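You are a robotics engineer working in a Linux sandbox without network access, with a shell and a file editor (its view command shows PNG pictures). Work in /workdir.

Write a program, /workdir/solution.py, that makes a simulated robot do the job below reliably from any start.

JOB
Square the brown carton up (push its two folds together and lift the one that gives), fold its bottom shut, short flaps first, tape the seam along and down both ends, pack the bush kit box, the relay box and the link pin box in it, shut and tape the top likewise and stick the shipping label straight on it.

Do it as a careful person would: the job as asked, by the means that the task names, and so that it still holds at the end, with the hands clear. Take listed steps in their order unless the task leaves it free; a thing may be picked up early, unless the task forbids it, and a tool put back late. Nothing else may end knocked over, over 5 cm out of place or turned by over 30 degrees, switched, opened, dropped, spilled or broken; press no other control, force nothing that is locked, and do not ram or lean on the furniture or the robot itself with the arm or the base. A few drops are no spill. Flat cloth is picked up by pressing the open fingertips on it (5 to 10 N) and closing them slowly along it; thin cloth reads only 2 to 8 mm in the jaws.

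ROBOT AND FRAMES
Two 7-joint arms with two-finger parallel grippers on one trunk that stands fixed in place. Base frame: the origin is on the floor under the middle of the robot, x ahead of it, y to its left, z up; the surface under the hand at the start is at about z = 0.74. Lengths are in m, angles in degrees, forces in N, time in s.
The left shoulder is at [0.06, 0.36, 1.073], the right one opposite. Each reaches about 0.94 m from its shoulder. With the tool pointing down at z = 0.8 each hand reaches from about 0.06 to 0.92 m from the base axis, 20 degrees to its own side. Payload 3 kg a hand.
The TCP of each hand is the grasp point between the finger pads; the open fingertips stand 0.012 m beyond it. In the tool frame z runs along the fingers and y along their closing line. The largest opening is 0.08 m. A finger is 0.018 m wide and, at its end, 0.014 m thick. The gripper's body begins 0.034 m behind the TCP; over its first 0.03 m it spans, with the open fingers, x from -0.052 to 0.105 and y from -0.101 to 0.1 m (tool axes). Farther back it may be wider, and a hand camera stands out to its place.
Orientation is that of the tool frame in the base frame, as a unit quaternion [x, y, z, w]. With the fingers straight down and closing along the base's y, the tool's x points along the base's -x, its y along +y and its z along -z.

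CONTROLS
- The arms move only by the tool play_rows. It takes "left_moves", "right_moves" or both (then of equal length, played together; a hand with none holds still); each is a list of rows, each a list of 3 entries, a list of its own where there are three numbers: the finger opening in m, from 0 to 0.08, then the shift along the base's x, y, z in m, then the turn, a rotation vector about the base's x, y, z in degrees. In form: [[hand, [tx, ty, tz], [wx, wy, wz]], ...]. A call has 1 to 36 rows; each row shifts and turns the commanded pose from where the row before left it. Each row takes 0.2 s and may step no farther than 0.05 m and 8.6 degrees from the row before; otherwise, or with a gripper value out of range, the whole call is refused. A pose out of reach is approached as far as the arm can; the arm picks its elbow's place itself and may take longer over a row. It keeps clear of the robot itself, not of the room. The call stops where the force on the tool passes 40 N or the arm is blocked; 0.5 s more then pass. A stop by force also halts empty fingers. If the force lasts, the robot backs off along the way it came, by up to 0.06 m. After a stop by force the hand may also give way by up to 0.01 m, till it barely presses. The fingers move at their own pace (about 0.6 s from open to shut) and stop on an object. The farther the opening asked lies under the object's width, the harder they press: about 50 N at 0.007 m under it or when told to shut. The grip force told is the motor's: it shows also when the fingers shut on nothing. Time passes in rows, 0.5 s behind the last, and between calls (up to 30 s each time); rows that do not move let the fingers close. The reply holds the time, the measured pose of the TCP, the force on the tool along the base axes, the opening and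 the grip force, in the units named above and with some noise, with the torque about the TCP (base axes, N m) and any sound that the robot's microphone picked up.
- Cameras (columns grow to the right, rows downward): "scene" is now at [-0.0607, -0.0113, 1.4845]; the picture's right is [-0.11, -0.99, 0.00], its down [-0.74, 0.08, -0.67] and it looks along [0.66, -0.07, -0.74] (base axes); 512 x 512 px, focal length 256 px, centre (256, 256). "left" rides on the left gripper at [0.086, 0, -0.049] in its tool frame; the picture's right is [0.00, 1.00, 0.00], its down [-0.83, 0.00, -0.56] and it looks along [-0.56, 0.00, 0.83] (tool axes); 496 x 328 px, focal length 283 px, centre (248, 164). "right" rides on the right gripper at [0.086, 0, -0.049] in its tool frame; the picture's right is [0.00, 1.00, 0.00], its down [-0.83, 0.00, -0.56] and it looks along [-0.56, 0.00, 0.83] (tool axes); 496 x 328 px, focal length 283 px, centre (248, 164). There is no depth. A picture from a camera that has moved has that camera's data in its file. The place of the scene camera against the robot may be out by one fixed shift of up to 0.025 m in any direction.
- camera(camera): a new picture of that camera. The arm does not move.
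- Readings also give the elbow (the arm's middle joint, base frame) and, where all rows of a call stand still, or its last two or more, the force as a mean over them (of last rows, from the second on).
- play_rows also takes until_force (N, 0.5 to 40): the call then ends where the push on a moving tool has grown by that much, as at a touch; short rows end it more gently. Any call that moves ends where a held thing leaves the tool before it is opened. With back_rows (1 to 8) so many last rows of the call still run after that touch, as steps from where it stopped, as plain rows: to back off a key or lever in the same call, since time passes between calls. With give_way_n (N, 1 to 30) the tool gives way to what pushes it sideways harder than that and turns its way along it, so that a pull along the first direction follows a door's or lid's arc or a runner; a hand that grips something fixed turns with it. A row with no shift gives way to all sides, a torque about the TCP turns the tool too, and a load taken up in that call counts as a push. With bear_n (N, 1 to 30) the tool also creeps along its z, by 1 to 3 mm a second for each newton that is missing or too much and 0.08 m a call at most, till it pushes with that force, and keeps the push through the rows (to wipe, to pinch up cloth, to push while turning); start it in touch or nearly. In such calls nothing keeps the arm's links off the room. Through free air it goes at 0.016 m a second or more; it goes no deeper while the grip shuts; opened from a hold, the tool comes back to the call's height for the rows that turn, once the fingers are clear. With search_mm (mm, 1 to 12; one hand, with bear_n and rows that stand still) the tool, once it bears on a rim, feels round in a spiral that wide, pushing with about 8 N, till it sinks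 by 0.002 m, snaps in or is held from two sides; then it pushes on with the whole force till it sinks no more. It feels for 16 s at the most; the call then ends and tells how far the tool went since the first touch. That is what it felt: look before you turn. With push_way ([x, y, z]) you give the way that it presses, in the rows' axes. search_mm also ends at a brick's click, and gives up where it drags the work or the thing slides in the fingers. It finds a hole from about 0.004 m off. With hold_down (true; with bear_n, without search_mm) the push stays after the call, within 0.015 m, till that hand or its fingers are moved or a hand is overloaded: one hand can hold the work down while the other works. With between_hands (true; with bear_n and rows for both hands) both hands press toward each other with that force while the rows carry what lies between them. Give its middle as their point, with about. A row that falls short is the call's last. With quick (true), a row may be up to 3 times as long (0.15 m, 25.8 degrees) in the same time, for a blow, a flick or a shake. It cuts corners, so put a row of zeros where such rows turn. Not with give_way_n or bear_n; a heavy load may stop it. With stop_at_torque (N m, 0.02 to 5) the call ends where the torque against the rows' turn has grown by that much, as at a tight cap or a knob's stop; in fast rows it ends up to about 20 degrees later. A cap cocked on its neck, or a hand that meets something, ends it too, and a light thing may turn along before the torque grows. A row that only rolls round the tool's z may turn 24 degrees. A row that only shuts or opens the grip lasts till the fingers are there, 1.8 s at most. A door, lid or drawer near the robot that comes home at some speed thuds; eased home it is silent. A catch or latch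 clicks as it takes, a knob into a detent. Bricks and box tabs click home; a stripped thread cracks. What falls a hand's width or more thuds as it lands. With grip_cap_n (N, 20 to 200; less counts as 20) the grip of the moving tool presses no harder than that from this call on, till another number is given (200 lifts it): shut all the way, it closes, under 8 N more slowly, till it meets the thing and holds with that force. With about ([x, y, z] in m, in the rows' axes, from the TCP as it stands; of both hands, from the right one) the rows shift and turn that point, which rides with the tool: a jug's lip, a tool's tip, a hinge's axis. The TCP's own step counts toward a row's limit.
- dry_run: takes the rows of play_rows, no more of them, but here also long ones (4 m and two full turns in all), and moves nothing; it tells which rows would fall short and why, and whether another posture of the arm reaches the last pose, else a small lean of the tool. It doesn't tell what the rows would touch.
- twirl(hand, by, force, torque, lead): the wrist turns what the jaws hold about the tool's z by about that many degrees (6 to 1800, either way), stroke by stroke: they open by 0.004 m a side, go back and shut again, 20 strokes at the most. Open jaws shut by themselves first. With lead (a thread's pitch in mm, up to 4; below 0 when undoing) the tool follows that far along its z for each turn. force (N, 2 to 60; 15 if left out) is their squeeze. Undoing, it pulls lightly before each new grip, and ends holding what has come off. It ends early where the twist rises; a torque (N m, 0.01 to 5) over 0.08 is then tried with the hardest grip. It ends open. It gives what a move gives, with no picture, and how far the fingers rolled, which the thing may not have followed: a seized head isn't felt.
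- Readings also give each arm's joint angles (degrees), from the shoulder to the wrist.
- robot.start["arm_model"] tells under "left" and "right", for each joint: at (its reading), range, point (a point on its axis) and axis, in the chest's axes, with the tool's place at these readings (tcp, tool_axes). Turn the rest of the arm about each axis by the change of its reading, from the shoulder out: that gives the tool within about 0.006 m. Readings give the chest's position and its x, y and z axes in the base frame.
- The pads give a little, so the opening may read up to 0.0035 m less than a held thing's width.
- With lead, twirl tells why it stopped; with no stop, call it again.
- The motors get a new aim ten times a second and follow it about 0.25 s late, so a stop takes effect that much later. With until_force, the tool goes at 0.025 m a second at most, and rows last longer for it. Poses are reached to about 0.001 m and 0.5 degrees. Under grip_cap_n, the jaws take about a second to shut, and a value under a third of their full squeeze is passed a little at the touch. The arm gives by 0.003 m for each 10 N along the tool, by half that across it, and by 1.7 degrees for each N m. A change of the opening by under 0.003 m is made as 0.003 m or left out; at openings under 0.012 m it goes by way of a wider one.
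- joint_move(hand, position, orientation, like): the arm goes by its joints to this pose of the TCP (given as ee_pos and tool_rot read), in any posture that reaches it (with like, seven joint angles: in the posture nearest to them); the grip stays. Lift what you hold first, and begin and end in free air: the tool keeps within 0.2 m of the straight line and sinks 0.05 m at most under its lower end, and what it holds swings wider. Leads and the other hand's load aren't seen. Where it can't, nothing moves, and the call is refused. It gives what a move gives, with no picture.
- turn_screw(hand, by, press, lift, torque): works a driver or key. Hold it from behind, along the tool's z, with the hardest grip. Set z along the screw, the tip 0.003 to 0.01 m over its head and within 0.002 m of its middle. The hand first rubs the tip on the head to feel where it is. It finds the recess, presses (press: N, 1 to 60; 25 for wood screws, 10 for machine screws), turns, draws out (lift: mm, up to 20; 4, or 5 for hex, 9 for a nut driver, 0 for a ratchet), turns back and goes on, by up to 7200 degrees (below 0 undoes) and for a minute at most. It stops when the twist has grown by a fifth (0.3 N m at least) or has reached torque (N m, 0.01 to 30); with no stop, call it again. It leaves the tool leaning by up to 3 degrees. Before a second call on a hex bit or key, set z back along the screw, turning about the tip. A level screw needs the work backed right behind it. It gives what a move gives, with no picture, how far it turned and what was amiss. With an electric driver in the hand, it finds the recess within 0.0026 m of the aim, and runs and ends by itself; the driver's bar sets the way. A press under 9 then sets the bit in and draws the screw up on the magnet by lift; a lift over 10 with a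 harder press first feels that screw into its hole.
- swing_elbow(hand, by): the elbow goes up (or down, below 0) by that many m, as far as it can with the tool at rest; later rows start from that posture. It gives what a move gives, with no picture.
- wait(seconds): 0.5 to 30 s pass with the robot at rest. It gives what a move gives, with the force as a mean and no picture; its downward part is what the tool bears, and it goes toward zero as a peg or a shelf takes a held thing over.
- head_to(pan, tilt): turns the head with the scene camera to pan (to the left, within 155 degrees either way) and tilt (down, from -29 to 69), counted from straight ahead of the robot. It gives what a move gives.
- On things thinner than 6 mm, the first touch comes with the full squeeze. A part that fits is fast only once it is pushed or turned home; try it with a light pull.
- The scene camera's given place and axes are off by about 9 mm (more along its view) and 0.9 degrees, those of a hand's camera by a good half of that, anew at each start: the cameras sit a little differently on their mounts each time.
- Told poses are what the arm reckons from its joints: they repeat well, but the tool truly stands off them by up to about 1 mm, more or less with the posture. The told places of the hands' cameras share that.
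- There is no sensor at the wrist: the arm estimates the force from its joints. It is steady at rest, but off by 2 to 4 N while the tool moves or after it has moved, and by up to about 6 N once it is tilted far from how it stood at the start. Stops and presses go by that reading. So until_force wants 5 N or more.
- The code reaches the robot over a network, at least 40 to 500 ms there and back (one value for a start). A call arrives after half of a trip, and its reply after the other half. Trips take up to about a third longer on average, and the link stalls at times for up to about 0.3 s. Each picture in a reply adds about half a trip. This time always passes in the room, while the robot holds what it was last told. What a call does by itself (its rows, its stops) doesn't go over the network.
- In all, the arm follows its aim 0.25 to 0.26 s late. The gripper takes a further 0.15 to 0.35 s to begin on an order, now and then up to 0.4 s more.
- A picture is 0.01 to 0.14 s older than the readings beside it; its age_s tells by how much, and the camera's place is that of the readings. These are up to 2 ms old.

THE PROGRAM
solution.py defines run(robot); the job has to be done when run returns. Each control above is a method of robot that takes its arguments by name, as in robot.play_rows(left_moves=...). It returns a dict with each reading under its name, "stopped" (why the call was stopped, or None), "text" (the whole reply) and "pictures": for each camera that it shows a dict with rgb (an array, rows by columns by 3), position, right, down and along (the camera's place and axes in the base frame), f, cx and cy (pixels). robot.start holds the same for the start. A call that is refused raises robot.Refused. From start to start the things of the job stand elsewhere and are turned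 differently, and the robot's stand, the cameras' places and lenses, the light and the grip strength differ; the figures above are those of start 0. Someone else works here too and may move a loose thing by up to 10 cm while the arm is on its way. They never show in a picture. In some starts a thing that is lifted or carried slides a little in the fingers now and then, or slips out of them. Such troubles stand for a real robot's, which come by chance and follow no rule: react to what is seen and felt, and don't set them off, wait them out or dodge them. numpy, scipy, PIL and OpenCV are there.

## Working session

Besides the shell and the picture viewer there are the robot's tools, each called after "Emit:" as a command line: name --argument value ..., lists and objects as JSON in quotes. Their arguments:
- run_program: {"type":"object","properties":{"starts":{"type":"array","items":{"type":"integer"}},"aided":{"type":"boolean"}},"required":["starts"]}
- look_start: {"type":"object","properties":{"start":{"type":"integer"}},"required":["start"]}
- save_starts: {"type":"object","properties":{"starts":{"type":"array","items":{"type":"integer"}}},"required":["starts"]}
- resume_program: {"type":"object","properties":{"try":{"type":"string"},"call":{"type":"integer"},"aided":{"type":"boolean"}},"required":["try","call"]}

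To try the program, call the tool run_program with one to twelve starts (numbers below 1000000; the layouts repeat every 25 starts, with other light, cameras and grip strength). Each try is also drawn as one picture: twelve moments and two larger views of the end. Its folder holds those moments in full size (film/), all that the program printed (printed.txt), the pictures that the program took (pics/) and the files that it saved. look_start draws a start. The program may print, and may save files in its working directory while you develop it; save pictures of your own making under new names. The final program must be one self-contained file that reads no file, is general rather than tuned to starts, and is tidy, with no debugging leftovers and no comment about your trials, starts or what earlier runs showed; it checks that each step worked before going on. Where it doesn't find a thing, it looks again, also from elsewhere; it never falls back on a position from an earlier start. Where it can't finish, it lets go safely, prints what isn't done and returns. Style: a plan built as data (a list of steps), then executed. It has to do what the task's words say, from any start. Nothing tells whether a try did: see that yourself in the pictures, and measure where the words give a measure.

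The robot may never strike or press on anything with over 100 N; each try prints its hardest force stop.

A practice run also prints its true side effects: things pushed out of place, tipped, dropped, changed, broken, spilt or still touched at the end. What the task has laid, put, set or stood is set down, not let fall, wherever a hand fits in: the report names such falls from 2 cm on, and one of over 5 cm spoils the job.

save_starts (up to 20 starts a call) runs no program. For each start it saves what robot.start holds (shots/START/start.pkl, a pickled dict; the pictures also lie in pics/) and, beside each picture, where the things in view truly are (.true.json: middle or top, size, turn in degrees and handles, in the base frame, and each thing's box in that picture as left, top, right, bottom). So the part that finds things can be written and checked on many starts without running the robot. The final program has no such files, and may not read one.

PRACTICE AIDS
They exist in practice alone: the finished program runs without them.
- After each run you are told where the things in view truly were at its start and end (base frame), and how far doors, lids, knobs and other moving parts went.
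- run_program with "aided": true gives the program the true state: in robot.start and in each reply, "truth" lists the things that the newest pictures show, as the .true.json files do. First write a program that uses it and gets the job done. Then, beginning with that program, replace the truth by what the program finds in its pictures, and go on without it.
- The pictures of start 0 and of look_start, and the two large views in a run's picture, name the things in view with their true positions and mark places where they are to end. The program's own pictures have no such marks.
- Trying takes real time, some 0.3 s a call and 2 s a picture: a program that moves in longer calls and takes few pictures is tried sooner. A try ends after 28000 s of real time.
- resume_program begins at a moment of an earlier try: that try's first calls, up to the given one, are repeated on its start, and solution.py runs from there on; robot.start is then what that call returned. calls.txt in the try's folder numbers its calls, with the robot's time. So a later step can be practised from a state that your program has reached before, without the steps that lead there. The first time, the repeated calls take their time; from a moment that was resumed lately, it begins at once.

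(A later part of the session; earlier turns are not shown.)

```bash
cd /workdir && wc -l main/*.py && cat tools/B && tools/B tries=8 && python -c "import ast;ast.parse(open('solution.py').read())" && cat main/dev.py
```

```text
   355 main/a_base.py
   440 main/b_vision.py
   252 main/c_scene.py
   217 main/d_poses.py
   128 main/dev.py
   677 main/e_job.py
  2069 total
#!/usr/bin/env python
"""B [last=N] [v=1,2] [tries=N] [from=RUN:STEP] [skip=..] [extra=file]: builds the development solution.py"""
import sys,base64,pickle,ast,glob
o=dict(a.split('=') for a in sys.argv[1:]); st=None
if 'from' in o:
    r,k=o['from'].split(':'); d=glob.glob(f'/workdir/runs/{r}*')[0]; raw=open(f'{d}/state{k}.pkl','rb').read(); st=base64.b64encode(raw)
    print('resume',d.split('/')[-1],'call',pickle.loads(raw)['n'],'| calls.txt:',open(d+'/calls.txt').read().strip().split('\n')[-1][:60])
src=''.join(open(f'/workdir/main/{f}.py').read() for f in('a_base','b_vision','c_scene','d_poses','e_job','dev'))
src+=f"\nSTATE={st!r}\nLAST={o.get('last',99)}\nVERBOSE=[{o.get('v','')}]\nTRACE=[{o.get('t','')}]\nSKIP=[{o.get('skip','')}]\nTRIES={o.get('tries',4)}\n"+(open(o['extra']).read() if 'extra' in o else '')
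ast.parse(src); open('/workdir/solution.py','w').write(src)


# ======================= development harness (not part of the final program) ==================
import os, pickle, time, base64, traceback, zlib
_log = open('log.txt', 'w', buffering=1)
def print(*a): _log.write(' '.join(str(x) for x in a) + '\n')
def r3(v, k=3): return str(np.round(np.asarray(v, float), k).tolist()).replace(' ', '')
def ri(v): return str(np.round(np.asarray(v, float)).astype(int).tolist()).replace(' ', '')
SHOTS = []
class Spy:
    def __init__(s, robot, n=0):
        s.robot = robot; s.start = robot.start; s.Refused = robot.Refused; s.n = n; s.truth = {}; s.last = dict(robot.start); s.verbose = s.trace = False
    def __getattr__(s, name):
        if name.startswith('__'): raise AttributeError(name)
        def call(**kw):
            try: rep = getattr(s.robot, name)(**kw)
            except s.Refused as e:
                print('   REFUSED', name, str(e)[:80]); raise
            finally: s.n += 1
            s.last.update(rep)
            if name == 'camera':
                t = rep.get('truth') or []; t = t['things'] if isinstance(t, dict) else t
                s.truth.update({x['name']: x for x in t}); c = kw['camera']; p = dict(rep['pictures'][c])
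                p['rgb'] = cv2.imencode('.png', p['rgb'])[1]
                SHOTS.append(dict(n=s.n, camera=c, picture=p, opening=s.last.get(c + '_grip_width'), truth={x['name']: x for x in t}, step=STEP[0], hand=[s.last.get(c + k) for k in ('_ee_pos', '_tool_rot')]))
            snd = [l[7:].strip() for l in rep['text'].split('\n') if l.startswith('heard')]
            if snd and (s.verbose or any(w.strip() != 'rip' for x in snd for w in x.split(','))): print('   #%d heard' % s.n, *snd)
            if rep['stopped'] and 'as was asked' not in rep['stopped']: print('   #%d STOP' % s.n, rep['stopped'][:90], ri(s.last['left_wrist_force']), ri(s.last['right_wrist_force']))
            for k in rep:
                if 'out of reach' in k: print('   #%d FAR' % s.n, k[:5], str(rep[k])[:60], ri(s.last[k.split()[0] + '_joint angles']))
            if s.verbose and name != 'camera': print('   #%d' % s.n, name[:4], *['%s %s F%s g%.3f q%s' % (h[0], r3(s.last[h + '_ee_pos']), ri(s.last[h + '_wrist_force']), s.last[h + '_grip_width'], ri(s.last[h + '_joint angles'])) for h in HANDS if h + '_moves' in kw or kw.get('hand') == h])
            return rep
        return call
STEP = ['']; SPY = [None]
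def true_place(name):
    T = SPY[0].truth
    if name == 'flat carton':
        t = T.get('brown carton inside')
        if t: u, a = way(t['yaw']), way(t['yaw'] + 90); p = vec(*t['top']) + 0.075 * u + 0.045 * a; return p[0], p[1], t['yaw']
    t = T.get({'tape gun': 'red tape gun', 'label': 'shipping label'}.get(name, name))
    if t and 'centre' in t: return t['centre'][0], t['centre'][1], t['yaw'] + 90 * (name in ('label', 'relay box'))
def true_carton():
    T = SPY[0].truth; o = []
    t = T.get('brown carton inside')
    if t: o.append('%s %d' % (r3(t['top']), t['yaw']))
    for k in ('bottom', 'top'):
        o.append(k[0] + ':' + ','.join('%d' % T[n]['now'] if n in T else '-' for n in ('brown carton %s %s flap' % (w, k) for w in ('front', 'back', 'left', 'right'))))
    if 'brown carton left wall' in T: o.append('w%d' % T['brown carton left wall']['now'])
    return ' '.join(o)
_fit = fit
def fit(views, thing, guess, doubt, *a, **kw):
    place, share = _fit(views, thing, guess, doubt, *a, **kw)
    name = next((n for n, t in THINGS.items() if t is thing), '?'); t = true_place(name) if SPY[0] else None
    if guess[:4] == (0, 0, 0, 0): print('   held', name, r3(vec(place.x, place.y, place.z) * 1e3, 1), r3([place.yaw, place.dip], 1), 'q%.2f' % share)
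    elif name == 'carton': print('   fit carton', r3(place[:2], 4), '%.1f z%.3f' % place[2:4], ri(place[4:]), 'q%.2f' % share, '| true', true_carton())
    else: print('   fit', name, r3(place[:2]), '%.1f' % place.yaw, 'q%.2f' % share, 'err %.1f %.1f %.1f' % ((place.x - t[0]) * 1e3, (place.y - t[1]) * 1e3, wrap(place.yaw - t[2], thing.period)) if t else '')
    return place, share
_move = Arms.move
def traced_move(self, paths, *a, **kw):
    if not SPY[0] or not SPY[0].trace or 'go' in vars(self) or STEP[0].startswith('tape') or 'until_force' in kw or 'bear_n' in kw: return _move(self, paths, *a, **kw)
    for goals in zip(*paths.values()):
        _move(self, {h: [g] for h, g in zip(paths, goals)}, *a, **kw)
        if kw.get('step', 1) <= 0.02:
            self.robot.camera(camera='scene'); print('   #%d' % SPY[0].n, *['%s%s' % (h[0], ri(self.force(h))) for h in paths], true_carton())
    return False
Arms.move = traced_move
_press = Arms.press
def press(self, hand, direction, force, give):
    free, p0, out, go = self.force(hand), self.aim[hand].p, [], self.go
    def spy(*a, **k):
        go(*a, **k); out.append('%.0f:%.1f/%.1f' % ((self.aim[hand].p - p0) @ direction * 1e3, (free - self.force(hand)) @ direction, self.opening(hand) * 1e3))
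        if SPY[0].trace: self.robot.camera(camera='scene'); print('      ', out[-1], 'r', ri(self.force('right')), true_carton())
    self.go = spy; tr = SPY[0].trace
    try: return _press(self, hand, direction, force, give)
    finally: del self.go; print('   press', hand[0], *out, 'r', ri(self.force('right')), 'G%.0f' % self.reading['left_grasp_force'])
Arms.press = press
_down = Job.set_down
def set_down(self, hand, pose):
    above = _down(self, hand, pose); print('   down %.0f mm' % (above * 1e3), ri(self.arms.force(hand))); return above
Job.set_down = set_down
_shows = Scene.tape_shows
def tape_shows(self, view, points):
    w = view.chroma[..., 0] - view.chroma[..., 2]; a = way(self.carton.yaw + 90) * 0.042; on, l, r = (view.sample(w, points + a * s) for s in (0, 1, -1))
    print('   tape %.3f' % np.median(on - (l + r) / 2)); return _shows(self, view, points)
Scene.tape_shows = tape_shows
def save_shots(): pickle.dump(SHOTS, open('shots.pkl', 'wb'))

def pack_state(job):
    sc = job.scene
    return dict(aim={h: tuple(p) for h, p in job.arms.aim.items()}, job={k: v for k, v in vars(job).items() if k not in ('arms', 'scene', 'put_back', 'taken_at', 'gun_home')}, home=job.gun_home and tuple(job.gun_home), taken={h: tuple(p) for h, p in job.taken_at.items()},
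                scene={k: v for k, v in vars(sc).items() if k not in ('arms', 'cameras', 'views', 'places', 'carton', 'board')}, board=tuple(sc.board), places={k: tuple(v) for k, v in sc.places.items()},
                carton=sc.carton and tuple(sc.carton), cams={k: (c.mount, c.table) for k, c in sc.cameras.items()})
def unpack_state(job, st):
    sc = job.scene; job.arms.aim = {h: Pose(*p) for h, p in st['aim'].items()}; vars(job).update(st['job']); vars(sc).update(st['scene'])
    sc.board = Place(*st['board']) if 'board' in st else Place(sc.board[0], sum(sc.board[1:]) / 2, 0)
    job.gun_home = st.get('home') and Place(*st['home']); job.taken_at = {h: Pose(*p) for h, p in st.get('taken', {}).items()}
    sc.places = {k: Place(*v[:5], v[5] if len(v) > 5 else BOXES.get(k, [None])[0]) for k, v in st['places'].items()}; sc.carton = st['carton'] and Carton(*st['carton'])
    for k, (m, t) in st['cams'].items(): sc.cameras[k].mount, sc.cameras[k].table = m, t
def run(robot):
    st = pickle.loads(base64.b64decode(STATE)) if STATE else None
    SPY[0] = robot = Spy(robot, st['n'] if st else 0); job = Job(robot); t0 = time.time(); first = [st['step'] if st else 0]; fails = [0]
    if st: unpack_state(job, st)
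    def wrapped(i, step):
        def action(job, *a):
            if i < first[0] or i in SKIP: return
            first[0] = 0
            name = 'state%d.pkl' % i
            while os.path.exists(name): name = name[:-4] + 'r.pkl'
            pickle.dump({**pack_state(job), 'n': robot.n, 'step': i}, open(name, 'wb')); STEP[0] = step.goal; robot.verbose = i in VERBOSE; robot.trace = i in TRACE
            if i > LAST: raise SystemExit
            print('[%d] %s #%d t%.0f real %.0f' % (i, step.goal, robot.n, robot.last['clock'], time.time() - t0))
            try: step.action(job, *a)
            except Trouble as e:
                print('   TROUBLE #%d' % robot.n, e, '@', ','.join('%s:%d' % (f.name, f.lineno) for f in traceback.extract_tb(e.__traceback__)[1:3])); fails[0] += 1
                if fails[0] >= TRIES: raise SystemExit
                raise
            if i == 0: print('   site', r3(job.site[:2]), 'table', r3([job.scene.near, job.scene.left, job.scene.right]), r3(job.scene.board[:3]))
        return step._replace(action=action)
    try: print('GAVE UP' if execute(job, [wrapped(i, s) for i, s in enumerate(PLAN)]) else 'DONE')
    except SystemExit: pass
    except Exception: print(traceback.format_exc()[-700:])
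    print('end #%d t%.0f real %.0f' % (robot.n, robot.last['clock'], time.time() - t0)); save_shots()
_snap = Scene.snap
def snap(self, name):
    v = _snap(self, name); t = SPY[0].truth.pop('shipping label', None) if SPY[0] and 'label' in STEP[0] else None
    if t: e = vec(*t['centre']) - middle(label_place(self.carton)); print('   label #%d' % SPY[0].n, ri(vec(e @ way(self.carton.yaw), e @ way(self.carton.yaw + 90), e[2]) * 1e3), '%.0f' % wrap(t['yaw'] + 90 - self.carton.yaw, 180), t['tilt'], t['foot_top_z'])
    return v
Scene.snap = snap
```

Emit:
run_program --starts '[8,9,18,19,21,23,6,7]' --aided true

```text
start 8: the program ran to its end; ended at 693 s after 391 calls; force stops 1, the hardest at 40 N; side effects: none; picture: runs/089_start8/film.png
truly, at the start (base frame, m): brown carton middle [0.709, -0.05, 0.742], turned -91.0 degrees; bush kit box middle [0.67, -0.483, 0.758], turned 71.0 degrees; brown carton inside top [0.664, -0.05, 0.818], turned -91.0 degrees; relay box middle [0.59, 0.121, 0.758], turned -84.0 degrees; link pin box middle [0.777, 0.156, 0.755], turned -8.0 degrees; shipping label middle [0.802, -0.402, 0.815], turned -112.0 degrees; brown carton right bottom flap middle [0.621, -0.234, 0.744], turned to -0.0 degrees (shut 90.0, open 0.0); brown carton back bottom flap middle [0.617, -0.199, 0.751], turned to 0.0 degrees (shut 90.0, open 0.0); brown carton back wall middle [0.706, -0.2, 0.751], turned to 178.0 degrees (shut 90.0, open 0.0); red tape gun middle [0.709, 0.283, 0.769], turned 10.0 degrees; brown carton left bottom flap middle [0.624, -0.014, 0.748], turned to 0.0 degrees (shut 90.0, open 0.0); brown carton left wall middle [0.709, -0.015, 0.748], turned to 2.0 degrees (shut 90.0, open 0.0); label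 feeder middle [0.826, -0.411, 0.777], turned -112.0 degrees; brown carton back top flap middle [0.795, -0.202, 0.751], turned to 0.0 degrees (shut 90.0, open 0.0); brown carton front bottom flap middle [0.62, -0.049, 0.742], turned to 0.0 degrees (shut 90.0, open 0.0); brown carton left top flap middle [0.794, -0.017, 0.748], turned to 0.0 degrees (shut 90.0, open 0.0)
truly, at the end (base frame, m): brown carton middle [0.621, 0.04, 0.792], turned 2.0 degrees; bush kit box middle [0.669, -0.407, 0.758], turned 73.0 degrees; brown carton inside top [0.625, -0.036, 0.748], turned 2.0 degrees; relay box middle [0.628, -0.085, 0.762], turned -178.0 degrees; link pin box middle [0.744, 0.482, 0.755], turned -90.0 degrees; shipping label middle [0.802, -0.402, 0.815], turned -112.0 degrees; brown carton front top flap middle [0.62, 0.068, 0.87], turned to -46.1 degrees (shut 90.0, open 0.0); brown carton back top flap middle [0.627, -0.141, 0.869], turned to -46.2 degrees (shut 90.0, open 0.0); brown carton left top flap middle [0.511, -0.041, 0.877], turned to -1.5 degrees (shut 90.0, open 0.0); brown carton back wall middle [0.626, -0.113, 0.792], turned to 89.5 degrees (shut 90.0, open 0.0); brown carton right top flap middle [0.736, -0.032, 0.877], turned to -0.0 degrees (shut 90.0, open 0.0); brown carton left wall middle [0.512, -0.041, 0.792], turned to 90.5 degrees (shut 90.0, open 0.0); brown carton left bottom flap middle [0.55, -0.04, 0.746], turned to 89.9 degrees (shut 90.0, open 0.0); brown carton back bottom flap middle [0.625, -0.075, 0.742], turned to 90.2 degrees (shut 90.0, open 0.0); brown carton front bottom flap middle [0.623, 0.002, 0.742], turned to 90.2 degrees (shut 90.0, open 0.0); brown carton right wall middle [0.736, -0.032, 0.792], turned to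 90.5 degrees (shut 90.0, open 0.0)
truly, parts that move: brown carton right bottom flap turns from 90 (shut) to 0 (open) degrees: -0 at the start, -0 to 93.6 on the way, 89.9 at the end; brown carton back bottom flap turns from 90 (shut) to 0 (open) degrees: 0 at the start, -0.5 to 90.3 on the way, 90.2 at the end; brown carton back wall turns from 90 (shut) to 0 (open) degrees: 178 at the start, 45 to 178 on the way, 89.5 at the end; brown carton left bottom flap turns from 90 (shut) to 0 (open) degrees: 0 at the start, 0 to 94.7 on the way, 89.9 at the end; brown carton left wall turns from 90 (shut) to 0 (open) degrees: 2 at the start, 2 to 135 on the way, 90.5 at the end; brown carton back top flap turns from 90 (shut) to 0 (open) degrees: 0 at the start, -46.4 to 3.1 on the way, -46.2 at the end; brown carton front bottom flap turns from 90 (shut) to 0 (open) degrees: 0 at the start, 0 to 90.3 on the way, 90.2 at the end; brown carton left top flap turns from 90 (shut) to 0 (open) degrees: 0 at the start, -3.8 to 0 on the way, -1.5 at the end

start 9: the program ran to its end; ended at 1255 s after 548 calls; force stops 0; side effects: none; picture: runs/089_start9/film.png
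truly, at the start (base frame, m): brown carton middle [0.715, -0.119, 0.742], turned -94.0 degrees; bush kit box middle [0.677, -0.531, 0.758], turned 90.0 degrees; brown carton inside top [0.67, -0.115, 0.818], turned -94.0 degrees; relay box middle [0.593, 0.052, 0.758], turned 12.0 degrees; link pin box middle [0.7, 0.07, 0.755], turned -28.0 degrees; shipping label middle [0.825, -0.477, 0.815], turned -90.0 degrees; brown carton left bottom flap middle [0.632, -0.077, 0.748], turned to 0.0 degrees (shut 90.0, open 0.0); brown carton front bottom flap middle [0.626, -0.112, 0.742], turned to 0.0 degrees (shut 90.0, open 0.0); brown carton right bottom flap middle [0.616, -0.297, 0.744], turned to -0.0 degrees (shut 90.0, open 0.0); brown carton back bottom flap middle [0.615, -0.262, 0.751], turned to 0.0 degrees (shut 90.0, open 0.0); brown carton left wall middle [0.717, -0.084, 0.748], turned to 2.0 degrees (shut 90.0, open 0.0); brown carton back wall middle [0.703, -0.268, 0.751], turned to 178.0 degrees (shut 90.0, open 0.0); label feeder middle [0.851, -0.476, 0.777], turned -90.0 degrees; brown carton left top flap middle [0.802, -0.09, 0.748], turned to 0.0 degrees (shut 90.0, open 0.0); brown carton back top flap middle [0.792, -0.275, 0.751], turned to 0.0 degrees (shut 90.0, open 0.0)
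truly, at the end (base frame, m): brown carton middle [0.662, -0.059, 0.792], turned -155.0 degrees; shipping label middle [0.613, 0.041, 0.845], turned -65.0 degrees
truly, parts that move: brown carton left bottom flap turns from 90 (shut) to 0 (open) degrees: 0 at the start, 0 to 94.5 on the way, 89.7 at the end; brown carton front bottom flap turns from 90 (shut) to 0 (open) degrees: 0 at the start, -1.2 to 90.3 on the way, 90.2 at the end; brown carton right bottom flap turns from 90 (shut) to 0 (open) degrees: -0 at the start, -0 to 92.9 on the way, 89.7 at the end; brown carton back bottom flap turns from 90 (shut) to 0 (open) degrees: 0 at the start, -1.5 to 90.3 on the way, 90 at the end; brown carton left wall turns from 90 (shut) to 0 (open) degrees: 2 at the start, 2 to 135 on the way, 90.5 at the end; brown carton back wall turns from 90 (shut) to 0 (open) degrees: 178 at the start, 45 to 178 on the way, 89.5 at the end; brown carton left top flap turns from 90 (shut) to 0 (open) degrees: 0 at the start, -2.1 to 93.9 on the way, 89.9 at the end; brown carton back top flap turns from 90 (shut) to 0 (open) degrees: 0 at the start, -45.9 to 90.3 on the way, 90.2 at the end

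start 18: the program ran to its end; ended at 1218 s after 685 calls; force stops 0; side effects: none; picture: runs/089_start18/film.png
truly, at the start (base frame, m): brown carton middle [0.735, 0.095, 0.742], turned -98.0 degrees; bush kit box middle [0.62, -0.25, 0.758], turned -70.0 degrees; brown carton inside top [0.691, 0.102, 0.818], turned -98.0 degrees; relay box middle [0.595, 0.285, 0.758], turned -153.0 degrees; link pin box middle [0.801, 0.281, 0.755], turned -6.0 degrees; shipping label middle [0.711, -0.248, 0.815], turned -92.0 degrees; label feeder middle [0.737, -0.249, 0.777], turned -92.0 degrees; brown carton right bottom flap middle [0.625, -0.076, 0.744], turned to -0.0 degrees (shut 90.0, open 0.0); brown carton back bottom flap middle [0.626, -0.041, 0.751], turned to 0.0 degrees (shut 90.0, open 0.0); brown carton left bottom flap middle [0.656, 0.142, 0.748], turned to 0.0 degrees (shut 90.0, open 0.0); brown carton right wall middle [0.709, -0.088, 0.744], turned to 2.0 degrees (shut 90.0, open 0.0); brown carton front bottom flap middle [0.647, 0.108, 0.742], turned to 0.0 degrees (shut 90.0, open 0.0); red tape gun middle [0.769, 0.461, 0.769], turned -5.0 degrees; brown carton back wall middle [0.714, -0.053, 0.751], turned to 178.0 degrees (shut 90.0, open 0.0); brown carton left wall middle [0.74, 0.13, 0.748], turned to 2.0 degrees (shut 90.0, open 0.0); brown carton back top flap middle [0.802, -0.066, 0.751], turned to 0.0 degrees (shut 90.0, open 0.0)
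truly, at the end (base frame, m): brown carton middle [0.673, 0.03, 0.792], turned -155.0 degrees; shipping label middle [0.575, -0.568, 0.74], turned -28.0 degrees; brown carton right top flap middle [0.575, 0.069, 0.839], turned to 90.0 degrees (shut 90.0, open 0.0); brown carton back top flap middle [0.627, 0.137, 0.843], turned to 90.3 degrees (shut 90.0, open 0.0); brown carton front top flap middle [0.657, 0.065, 0.843], turned to 90.3 degrees (shut 90.0, open 0.0); brown carton right wall middle [0.54, 0.054, 0.792], turned to 91.0 degrees (shut 90.0, open 0.0); brown carton back wall middle [0.611, 0.171, 0.792], turned to 89.0 degrees (shut 90.0, open 0.0); brown carton left top flap middle [0.709, 0.132, 0.839], turned to 90.0 degrees (shut 90.0, open 0.0); brown carton left wall middle [0.744, 0.148, 0.792], turned to 91.0 degrees (shut 90.0, open 0.0)
truly, parts that move: brown carton right bottom flap turns from 90 (shut) to 0 (open) degrees: -0 at the start, -0 to 92.9 on the way, 89.7 at the end; brown carton back bottom flap turns from 90 (shut) to 0 (open) degrees: 0 at the start, -1.5 to 90.3 on the way, 90 at the end; brown carton left bottom flap turns from 90 (shut) to 0 (open) degrees: 0 at the start, 0 to 94.7 on the way, 89.7 at the end; brown carton right wall turns from 90 (shut) to 0 (open) degrees: 2 at the start, 2 to 98.5 on the way, 91 at the end; brown carton front bottom flap turns from 90 (shut) to 0 (open) degrees: 0 at the start, -1.2 to 90.3 on the way, 90 at the end; brown carton back wall turns from 90 (shut) to 0 (open) degrees: 178 at the start, 45 to 178 on the way, 89 at the end; brown carton left wall turns from 90 (shut) to 0 (open) degrees: 2 at the start, 2 to 135 on the way, 91 at the end; brown carton back top flap turns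 from 90 (shut) to 0 (open) degrees: 0 at the start, -46 to 90.3 on the way, 90.3 at the end

start 19: the program ran to its end; ended at 1111 s after 531 calls; force stops 0; side effects: none; picture: runs/089_start19/film.png
truly, at the start (base frame, m): brown carton middle [0.679, 0.061, 0.742], turned -79.0 degrees; bush kit box middle [0.618, -0.314, 0.758], turned -106.0 degrees; brown carton inside top [0.635, 0.052, 0.818], turned -79.0 degrees; relay box middle [0.718, 0.246, 0.758], turned -166.0 degrees; link pin box middle [0.554, 0.256, 0.755], turned -90.0 degrees; shipping label middle [0.757, -0.281, 0.815], turned -106.0 degrees; brown carton back bottom flap middle [0.621, -0.104, 0.751], turned to 0.0 degrees (shut 90.0, open 0.0); label feeder middle [0.782, -0.288, 0.777], turned -106.0 degrees; brown carton back wall middle [0.709, -0.086, 0.751], turned to 178.0 degrees (shut 90.0, open 0.0); brown carton left bottom flap middle [0.589, 0.078, 0.748], turned to 0.0 degrees (shut 90.0, open 0.0); brown carton back top flap middle [0.796, -0.069, 0.751], turned to 0.0 degrees (shut 90.0, open 0.0); brown carton front bottom flap middle [0.592, 0.043, 0.742], turned to 0.0 degrees (shut 90.0, open 0.0); brown carton left wall middle [0.672, 0.095, 0.748], turned to 2.0 degrees (shut 90.0, open 0.0); brown carton left top flap middle [0.755, 0.112, 0.748], turned to 0.0 degrees (shut 90.0, open 0.0); brown carton front top flap middle [0.766, 0.078, 0.742], turned to 0.0 degrees (shut 90.0, open 0.0)
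truly, at the end (base frame, m): brown carton middle [0.672, -0.039, 0.792], turned -155.0 degrees; shipping label middle [0.622, 0.061, 0.845], turned -65.0 degrees
truly, parts that move: brown carton back bottom flap turns from 90 (shut) to 0 (open) degrees: 0 at the start, -1.5 to 90.3 on the way, 90 at the end; brown carton back wall turns from 90 (shut) to 0 (open) degrees: 178 at the start, 45 to 178 on the way, 88.7 at the end; brown carton left bottom flap turns from 90 (shut) to 0 (open) degrees: 0 at the start, 0 to 94.9 on the way, 89.7 at the end; brown carton back top flap turns from 90 (shut) to 0 (open) degrees: 0 at the start, -45.8 to 90.3 on the way, 90.2 at the end; brown carton front bottom flap turns from 90 (shut) to 0 (open) degrees: 0 at the start, -1.3 to 90.3 on the way, 90 at the end; brown carton left wall turns from 90 (shut) to 0 (open) degrees: 2 at the start, 2 to 135 on the way, 91.3 at the end; brown carton left top flap turns from 90 (shut) to 0 (open) degrees: 0 at the start, 0 to 94 on the way, 89.9 at the end; brown carton front top flap turns from 90 (shut) to 0 (open) degrees: 0 at the start, -45.9 to 90.3 on the way, 90.2 at the end

start 21: the program ran to its end; ended at 1238 s after 638 calls; force stops 3, the hardest at 56 N; side effects: none; picture: runs/089_start21/film.png
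truly, at the start (base frame, m): brown carton middle [0.725, -0.025, 0.742], turned -90.0 degrees; bush kit box middle [0.658, -0.359, 0.758], turned 92.0 degrees; brown carton inside top [0.68, -0.025, 0.818], turned -90.0 degrees; relay box middle [0.64, 0.15, 0.758], turned -98.0 degrees; link pin box middle [0.78, 0.118, 0.755], turned -167.0 degrees; shipping label middle [0.795, -0.39, 0.815], turned -90.0 degrees; brown carton back bottom flap middle [0.636, -0.175, 0.751], turned to 0.0 degrees (shut 90.0, open 0.0); red tape gun middle [0.744, 0.269, 0.769], turned 10.0 degrees; brown carton back wall middle [0.725, -0.175, 0.751], turned to 178.0 degrees (shut 90.0, open 0.0); brown carton left bottom flap middle [0.64, 0.01, 0.748], turned to 0.0 degrees (shut 90.0, open 0.0); brown carton left wall middle [0.725, 0.01, 0.748], turned to 2.0 degrees (shut 90.0, open 0.0); brown carton front bottom flap middle [0.636, -0.025, 0.742], turned to 0.0 degrees (shut 90.0, open 0.0); brown carton back top flap middle [0.814, -0.175, 0.751], turned to 0.0 degrees (shut 90.0, open 0.0); brown carton left top flap middle [0.81, 0.01, 0.748], turned to 0.0 degrees (shut 90.0, open 0.0); label feeder middle [0.821, -0.39, 0.777], turned -90.0 degrees; brown carton front top flap middle [0.814, -0.025, 0.742], turned to 0.0 degrees (shut 90.0, open 0.0)
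truly, at the end (base frame, m): brown carton middle [0.691, -0.068, 0.792], turned -155.0 degrees; shipping label middle [0.644, 0.033, 0.845], turned -66.0 degrees
truly, parts that move: brown carton back bottom flap turns from 90 (shut) to 0 (open) degrees: 0 at the start, -0.4 to 90.3 on the way, 90 at the end; brown carton back wall turns from 90 (shut) to 0 (open) degrees: 178 at the start, 45 to 178 on the way, 88.9 at the end; brown carton left bottom flap turns from 90 (shut) to 0 (open) degrees: 0 at the start, 0 to 93.8 on the way, 89.7 at the end; brown carton left wall turns from 90 (shut) to 0 (open) degrees: 2 at the start, 2 to 135 on the way, 91.1 at the end; brown carton front bottom flap turns from 90 (shut) to 0 (open) degrees: 0 at the start, 0 to 90.3 on the way, 90 at the end; brown carton back top flap turns from 90 (shut) to 0 (open) degrees: 0 at the start, -46 to 90.3 on the way, 90.2 at the end; brown carton left top flap turns from 90 (shut) to 0 (open) degrees: 0 at the start, -2.8 to 94.6 on the way, 89.9 at the end; brown carton front top flap turns from 90 (shut) to 0 (open) degrees: 0 at the start, -46.1 to 90.3 on the way, 90.2 at the end

start 23: the program ran to its end; ended at 1165 s after 571 calls; force stops 7, the hardest at 115 N; side effects: none; picture: runs/089_start23/film.png
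truly, at the start (base frame, m): bush kit box middle [0.697, -0.281, 0.758], turned 156.0 degrees; brown carton inside top [0.686, 0.116, 0.818], turned -111.0 degrees; relay box middle [0.559, 0.2, 0.758], turned 109.0 degrees; link pin box middle [0.649, 0.275, 0.755], turned 1.0 degrees; shipping label middle [0.825, -0.205, 0.815], turned -113.0 degrees; brown carton right wall middle [0.662, -0.073, 0.744], turned to 2.0 degrees (shut 90.0, open 0.0); brown carton right bottom flap middle [0.583, -0.043, 0.744], turned to -0.0 degrees (shut 90.0, open 0.0); brown carton back wall middle [0.675, -0.04, 0.751], turned to 178.0 degrees (shut 90.0, open 0.0); brown carton back bottom flap middle [0.591, -0.009, 0.751], turned to 0.0 degrees (shut 90.0, open 0.0); brown carton right top flap middle [0.742, -0.103, 0.744], turned to -0.0 degrees (shut 90.0, open 0.0); brown carton back top flap middle [0.758, -0.071, 0.751], turned to 0.0 degrees (shut 90.0, open 0.0); label feeder middle [0.849, -0.216, 0.777], turned -113.0 degrees; brown carton left bottom flap middle [0.66, 0.163, 0.748], turned to 0.0 degrees (shut 90.0, open 0.0); brown carton front bottom flap middle [0.644, 0.132, 0.742], turned to 0.0 degrees (shut 90.0, open 0.0); brown carton left wall middle [0.74, 0.133, 0.748], turned to 2.0 degrees (shut 90.0, open 0.0)
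truly, at the end (base frame, m): brown carton middle [0.657, -0.111, 0.792], turned -155.0 degrees; shipping label middle [0.825, -0.205, 0.815], turned -113.0 degrees; brown carton right top flap middle [0.559, -0.072, 0.839], turned to 89.9 degrees (shut 90.0, open 0.0); brown carton back top flap middle [0.611, -0.005, 0.843], turned to 90.2 degrees (shut 90.0, open 0.0); brown carton front top flap middle [0.641, -0.076, 0.843], turned to 90.2 degrees (shut 90.0, open 0.0); brown carton right wall middle [0.524, -0.087, 0.792], turned to 90.9 degrees (shut 90.0, open 0.0); brown carton back wall middle [0.595, 0.03, 0.792], turned to 89.1 degrees (shut 90.0, open 0.0); brown carton left top flap middle [0.692, -0.009, 0.839], turned to 89.9 degrees (shut 90.0, open 0.0); brown carton left wall middle [0.727, 0.006, 0.792], turned to 90.9 degrees (shut 90.0, open 0.0)
truly, parts that move: brown carton right wall turns from 90 (shut) to 0 (open) degrees: 2 at the start, 2 to 135 on the way, 90.9 at the end; brown carton right bottom flap turns from 90 (shut) to 0 (open) degrees: -0 at the start, -0 to 92.6 on the way, 89.7 at the end; brown carton back wall turns from 90 (shut) to 0 (open) degrees: 178 at the start, 45 to 178 on the way, 89.1 at the end; brown carton back bottom flap turns from 90 (shut) to 0 (open) degrees: 0 at the start, -0.5 to 90.3 on the way, 90 at the end; brown carton right top flap turns from 90 (shut) to 0 (open) degrees: -0 at the start, -0 to 93.4 on the way, 89.9 at the end; brown carton back top flap turns from 90 (shut) to 0 (open) degrees: 0 at the start, -46 to 90.3 on the way, 90.2 at the end; brown carton left bottom flap turns from 90 (shut) to 0 (open) degrees: 0 at the start, 0 to 94.5 on the way, 89.7 at the end; brown carton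 front bottom flap turns from 90 (shut) to 0 (open) degrees: 0 at the start, -0.2 to 90.3 on the way, 90 at the end

start 6: the program ran to its end; ended at 885 s after 427 calls; force stops 1, the hardest at 40 N; side effects: none; picture: runs/089_start6/film.png
truly, at the start (base frame, m): brown carton middle [0.705, -0.018, 0.742], turned -108.0 degrees; bush kit box middle [0.62, -0.328, 0.758], turned 90.0 degrees; brown carton inside top [0.662, -0.004, 0.818], turned -108.0 degrees; relay box middle [0.757, 0.19, 0.758], turned 26.0 degrees; link pin box middle [0.892, 0.073, 0.755], turned -82.0 degrees; shipping label middle [0.873, -0.231, 0.815], turned -65.0 degrees; brown carton right bottom flap middle [0.566, -0.167, 0.744], turned to -0.0 degrees (shut 90.0, open 0.0); brown carton left bottom flap middle [0.635, 0.042, 0.748], turned to 0.0 degrees (shut 90.0, open 0.0); brown carton back bottom flap middle [0.574, -0.133, 0.751], turned to 0.0 degrees (shut 90.0, open 0.0); red tape gun middle [0.8, 0.335, 0.769], turned -4.0 degrees; brown carton left wall middle [0.716, 0.016, 0.748], turned to 2.0 degrees (shut 90.0, open 0.0); brown carton front bottom flap middle [0.62, 0.01, 0.742], turned to 0.0 degrees (shut 90.0, open 0.0); brown carton right wall middle [0.647, -0.194, 0.744], turned to 2.0 degrees (shut 90.0, open 0.0); brown carton back wall middle [0.658, -0.16, 0.751], turned to 178.0 degrees (shut 90.0, open 0.0); brown carton left top flap middle [0.796, -0.011, 0.748], turned to 0.0 degrees (shut 90.0, open 0.0); brown carton front top flap middle [0.789, -0.045, 0.742], turned to 0.0 degrees (shut 90.0, open 0.0)
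truly, at the end (base frame, m): brown carton middle [0.639, 0.117, 0.792], turned 0.0 degrees; link pin box middle [0.892, 0.073, 0.755], turned -82.0 degrees; shipping label middle [0.873, -0.231, 0.815], turned -65.0 degrees; brown carton right top flap middle [0.75, 0.04, 0.877], turned to 0.0 degrees (shut 90.0, open 0.0); brown carton front top flap middle [0.639, 0.144, 0.869], turned to -46.2 degrees (shut 90.0, open 0.0); brown carton right wall middle [0.75, 0.04, 0.792], turned to 90.1 degrees (shut 90.0, open 0.0); brown carton back top flap middle [0.638, -0.064, 0.87], turned to -45.7 degrees (shut 90.0, open 0.0); brown carton right bottom flap middle [0.712, 0.04, 0.746], turned to 89.9 degrees (shut 90.0, open 0.0); brown carton back wall middle [0.638, -0.037, 0.792], turned to 89.9 degrees (shut 90.0, open 0.0); brown carton left top flap middle [0.527, 0.04, 0.877], turned to 0.0 degrees (shut 90.0, open 0.0); brown carton front bottom flap middle [0.639, 0.079, 0.742], turned to 90.2 degrees (shut 90.0, open 0.0); brown carton back bottom flap middle [0.638, 0.001, 0.742], turned to 90.2 degrees (shut 90.0, open 0.0); brown carton left wall middle [0.527, 0.04, 0.792], turned to 90.1 degrees (shut 90.0, open 0.0); red tape gun middle [0.805, 0.334, 0.769], turned -4.0 degrees; carton leaflet middle [1.114, -0.008, 0.873], turned -92.0 degrees; label feeder middle [0.897, -0.22, 0.777], turned -65.0 degrees
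truly, parts that move: brown carton right bottom flap turns from 90 (shut) to 0 (open) degrees: -0 at the start, -0 to 92.9 on the way, 89.9 at the end; brown carton left bottom flap turns from 90 (shut) to 0 (open) degrees: 0 at the start, 0 to 94.3 on the way, 89.9 at the end; brown carton back bottom flap turns from 90 (shut) to 0 (open) degrees: 0 at the start, -1.5 to 90.3 on the way, 90.2 at the end; brown carton left wall turns from 90 (shut) to 0 (open) degrees: 2 at the start, 2 to 135 on the way, 90.1 at the end; brown carton front bottom flap turns from 90 (shut) to 0 (open) degrees: 0 at the start, -1.2 to 90.3 on the way, 90.2 at the end; brown carton right wall turns from 90 (shut) to 0 (open) degrees: 2 at the start, 2 to 99.1 on the way, 90.1 at the end; brown carton back wall turns from 90 (shut) to 0 (open) degrees: 178 at the start, 45 to 178 on the way, 89.9 at the end; brown carton left top flap turns from 90 (shut) to 0 (open) degrees: 0 at the start, 0 to 0 on the way, 0 at the end

start 7: the program ran to its end; ended at 1188 s after 543 calls; force stops 0; side effects: none; picture: runs/089_start7/film.png
truly, at the start (base frame, m): brown carton middle [0.713, 0.007, 0.742], turned -88.0 degrees; bush kit box middle [0.741, -0.321, 0.758], turned 164.0 degrees; brown carton inside top [0.669, 0.006, 0.818], turned -88.0 degrees; relay box middle [0.657, 0.203, 0.758], turned 73.0 degrees; link pin box middle [0.779, 0.197, 0.755], turned 21.0 degrees; shipping label middle [0.886, -0.306, 0.815], turned -120.0 degrees; brown carton back bottom flap middle [0.63, -0.146, 0.751], turned to 0.0 degrees (shut 90.0, open 0.0); brown carton back wall middle [0.719, -0.142, 0.751], turned to 178.0 degrees (shut 90.0, open 0.0); brown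 carton front bottom flap middle [0.625, 0.004, 0.742], turned to 0.0 degrees (shut 90.0, open 0.0); brown carton left bottom flap middle [0.627, 0.039, 0.748], turned to 0.0 degrees (shut 90.0, open 0.0); brown carton back top flap middle [0.808, -0.139, 0.751], turned to 0.0 degrees (shut 90.0, open 0.0); brown carton left wall middle [0.712, 0.042, 0.748], turned to 2.0 degrees (shut 90.0, open 0.0); brown carton front top flap middle [0.802, 0.011, 0.742], turned to 0.0 degrees (shut 90.0, open 0.0); brown carton left top flap middle [0.797, 0.046, 0.748], turned to 0.0 degrees (shut 90.0, open 0.0); label feeder middle [0.908, -0.319, 0.777], turned -120.0 degrees; red tape gun middle [0.842, 0.358, 0.769], turned -10.0 degrees
truly, at the end (base frame, m): brown carton middle [0.714, -0.028, 0.792], turned -155.0 degrees; shipping label middle [0.662, 0.073, 0.845], turned -65.0 degrees
truly, parts that move: brown carton back bottom flap turns from 90 (shut) to 0 (open) degrees: 0 at the start, -1.4 to 90.3 on the way, 90 at the end; brown carton back wall turns from 90 (shut) to 0 (open) degrees: 178 at the start, 45 to 178 on the way, 90.8 at the end; brown carton front bottom flap turns from 90 (shut) to 0 (open) degrees: 0 at the start, -1.1 to 90.3 on the way, 90 at the end; brown carton left bottom flap turns from 90 (shut) to 0 (open) degrees: 0 at the start, 0 to 95 on the way, 89.7 at the end; brown carton back top flap turns from 90 (shut) to 0 (open) degrees: 0 at the start, -45.7 to 90.3 on the way, 90.2 at the end; brown carton left wall turns from 90 (shut) to 0 (open) degrees: 2 at the start, 2 to 135 on the way, 89.2 at the end; brown carton front top flap turns from 90 (shut) to 0 (open) degrees: 0 at the start, -45.5 to 90.3 on the way, 90.2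 at the end; brown carton left top flap turns from 90 (shut) to 0 (open) degrees: 0 at the start, 0 to 93.9 on the way, 89.9 at the end
```

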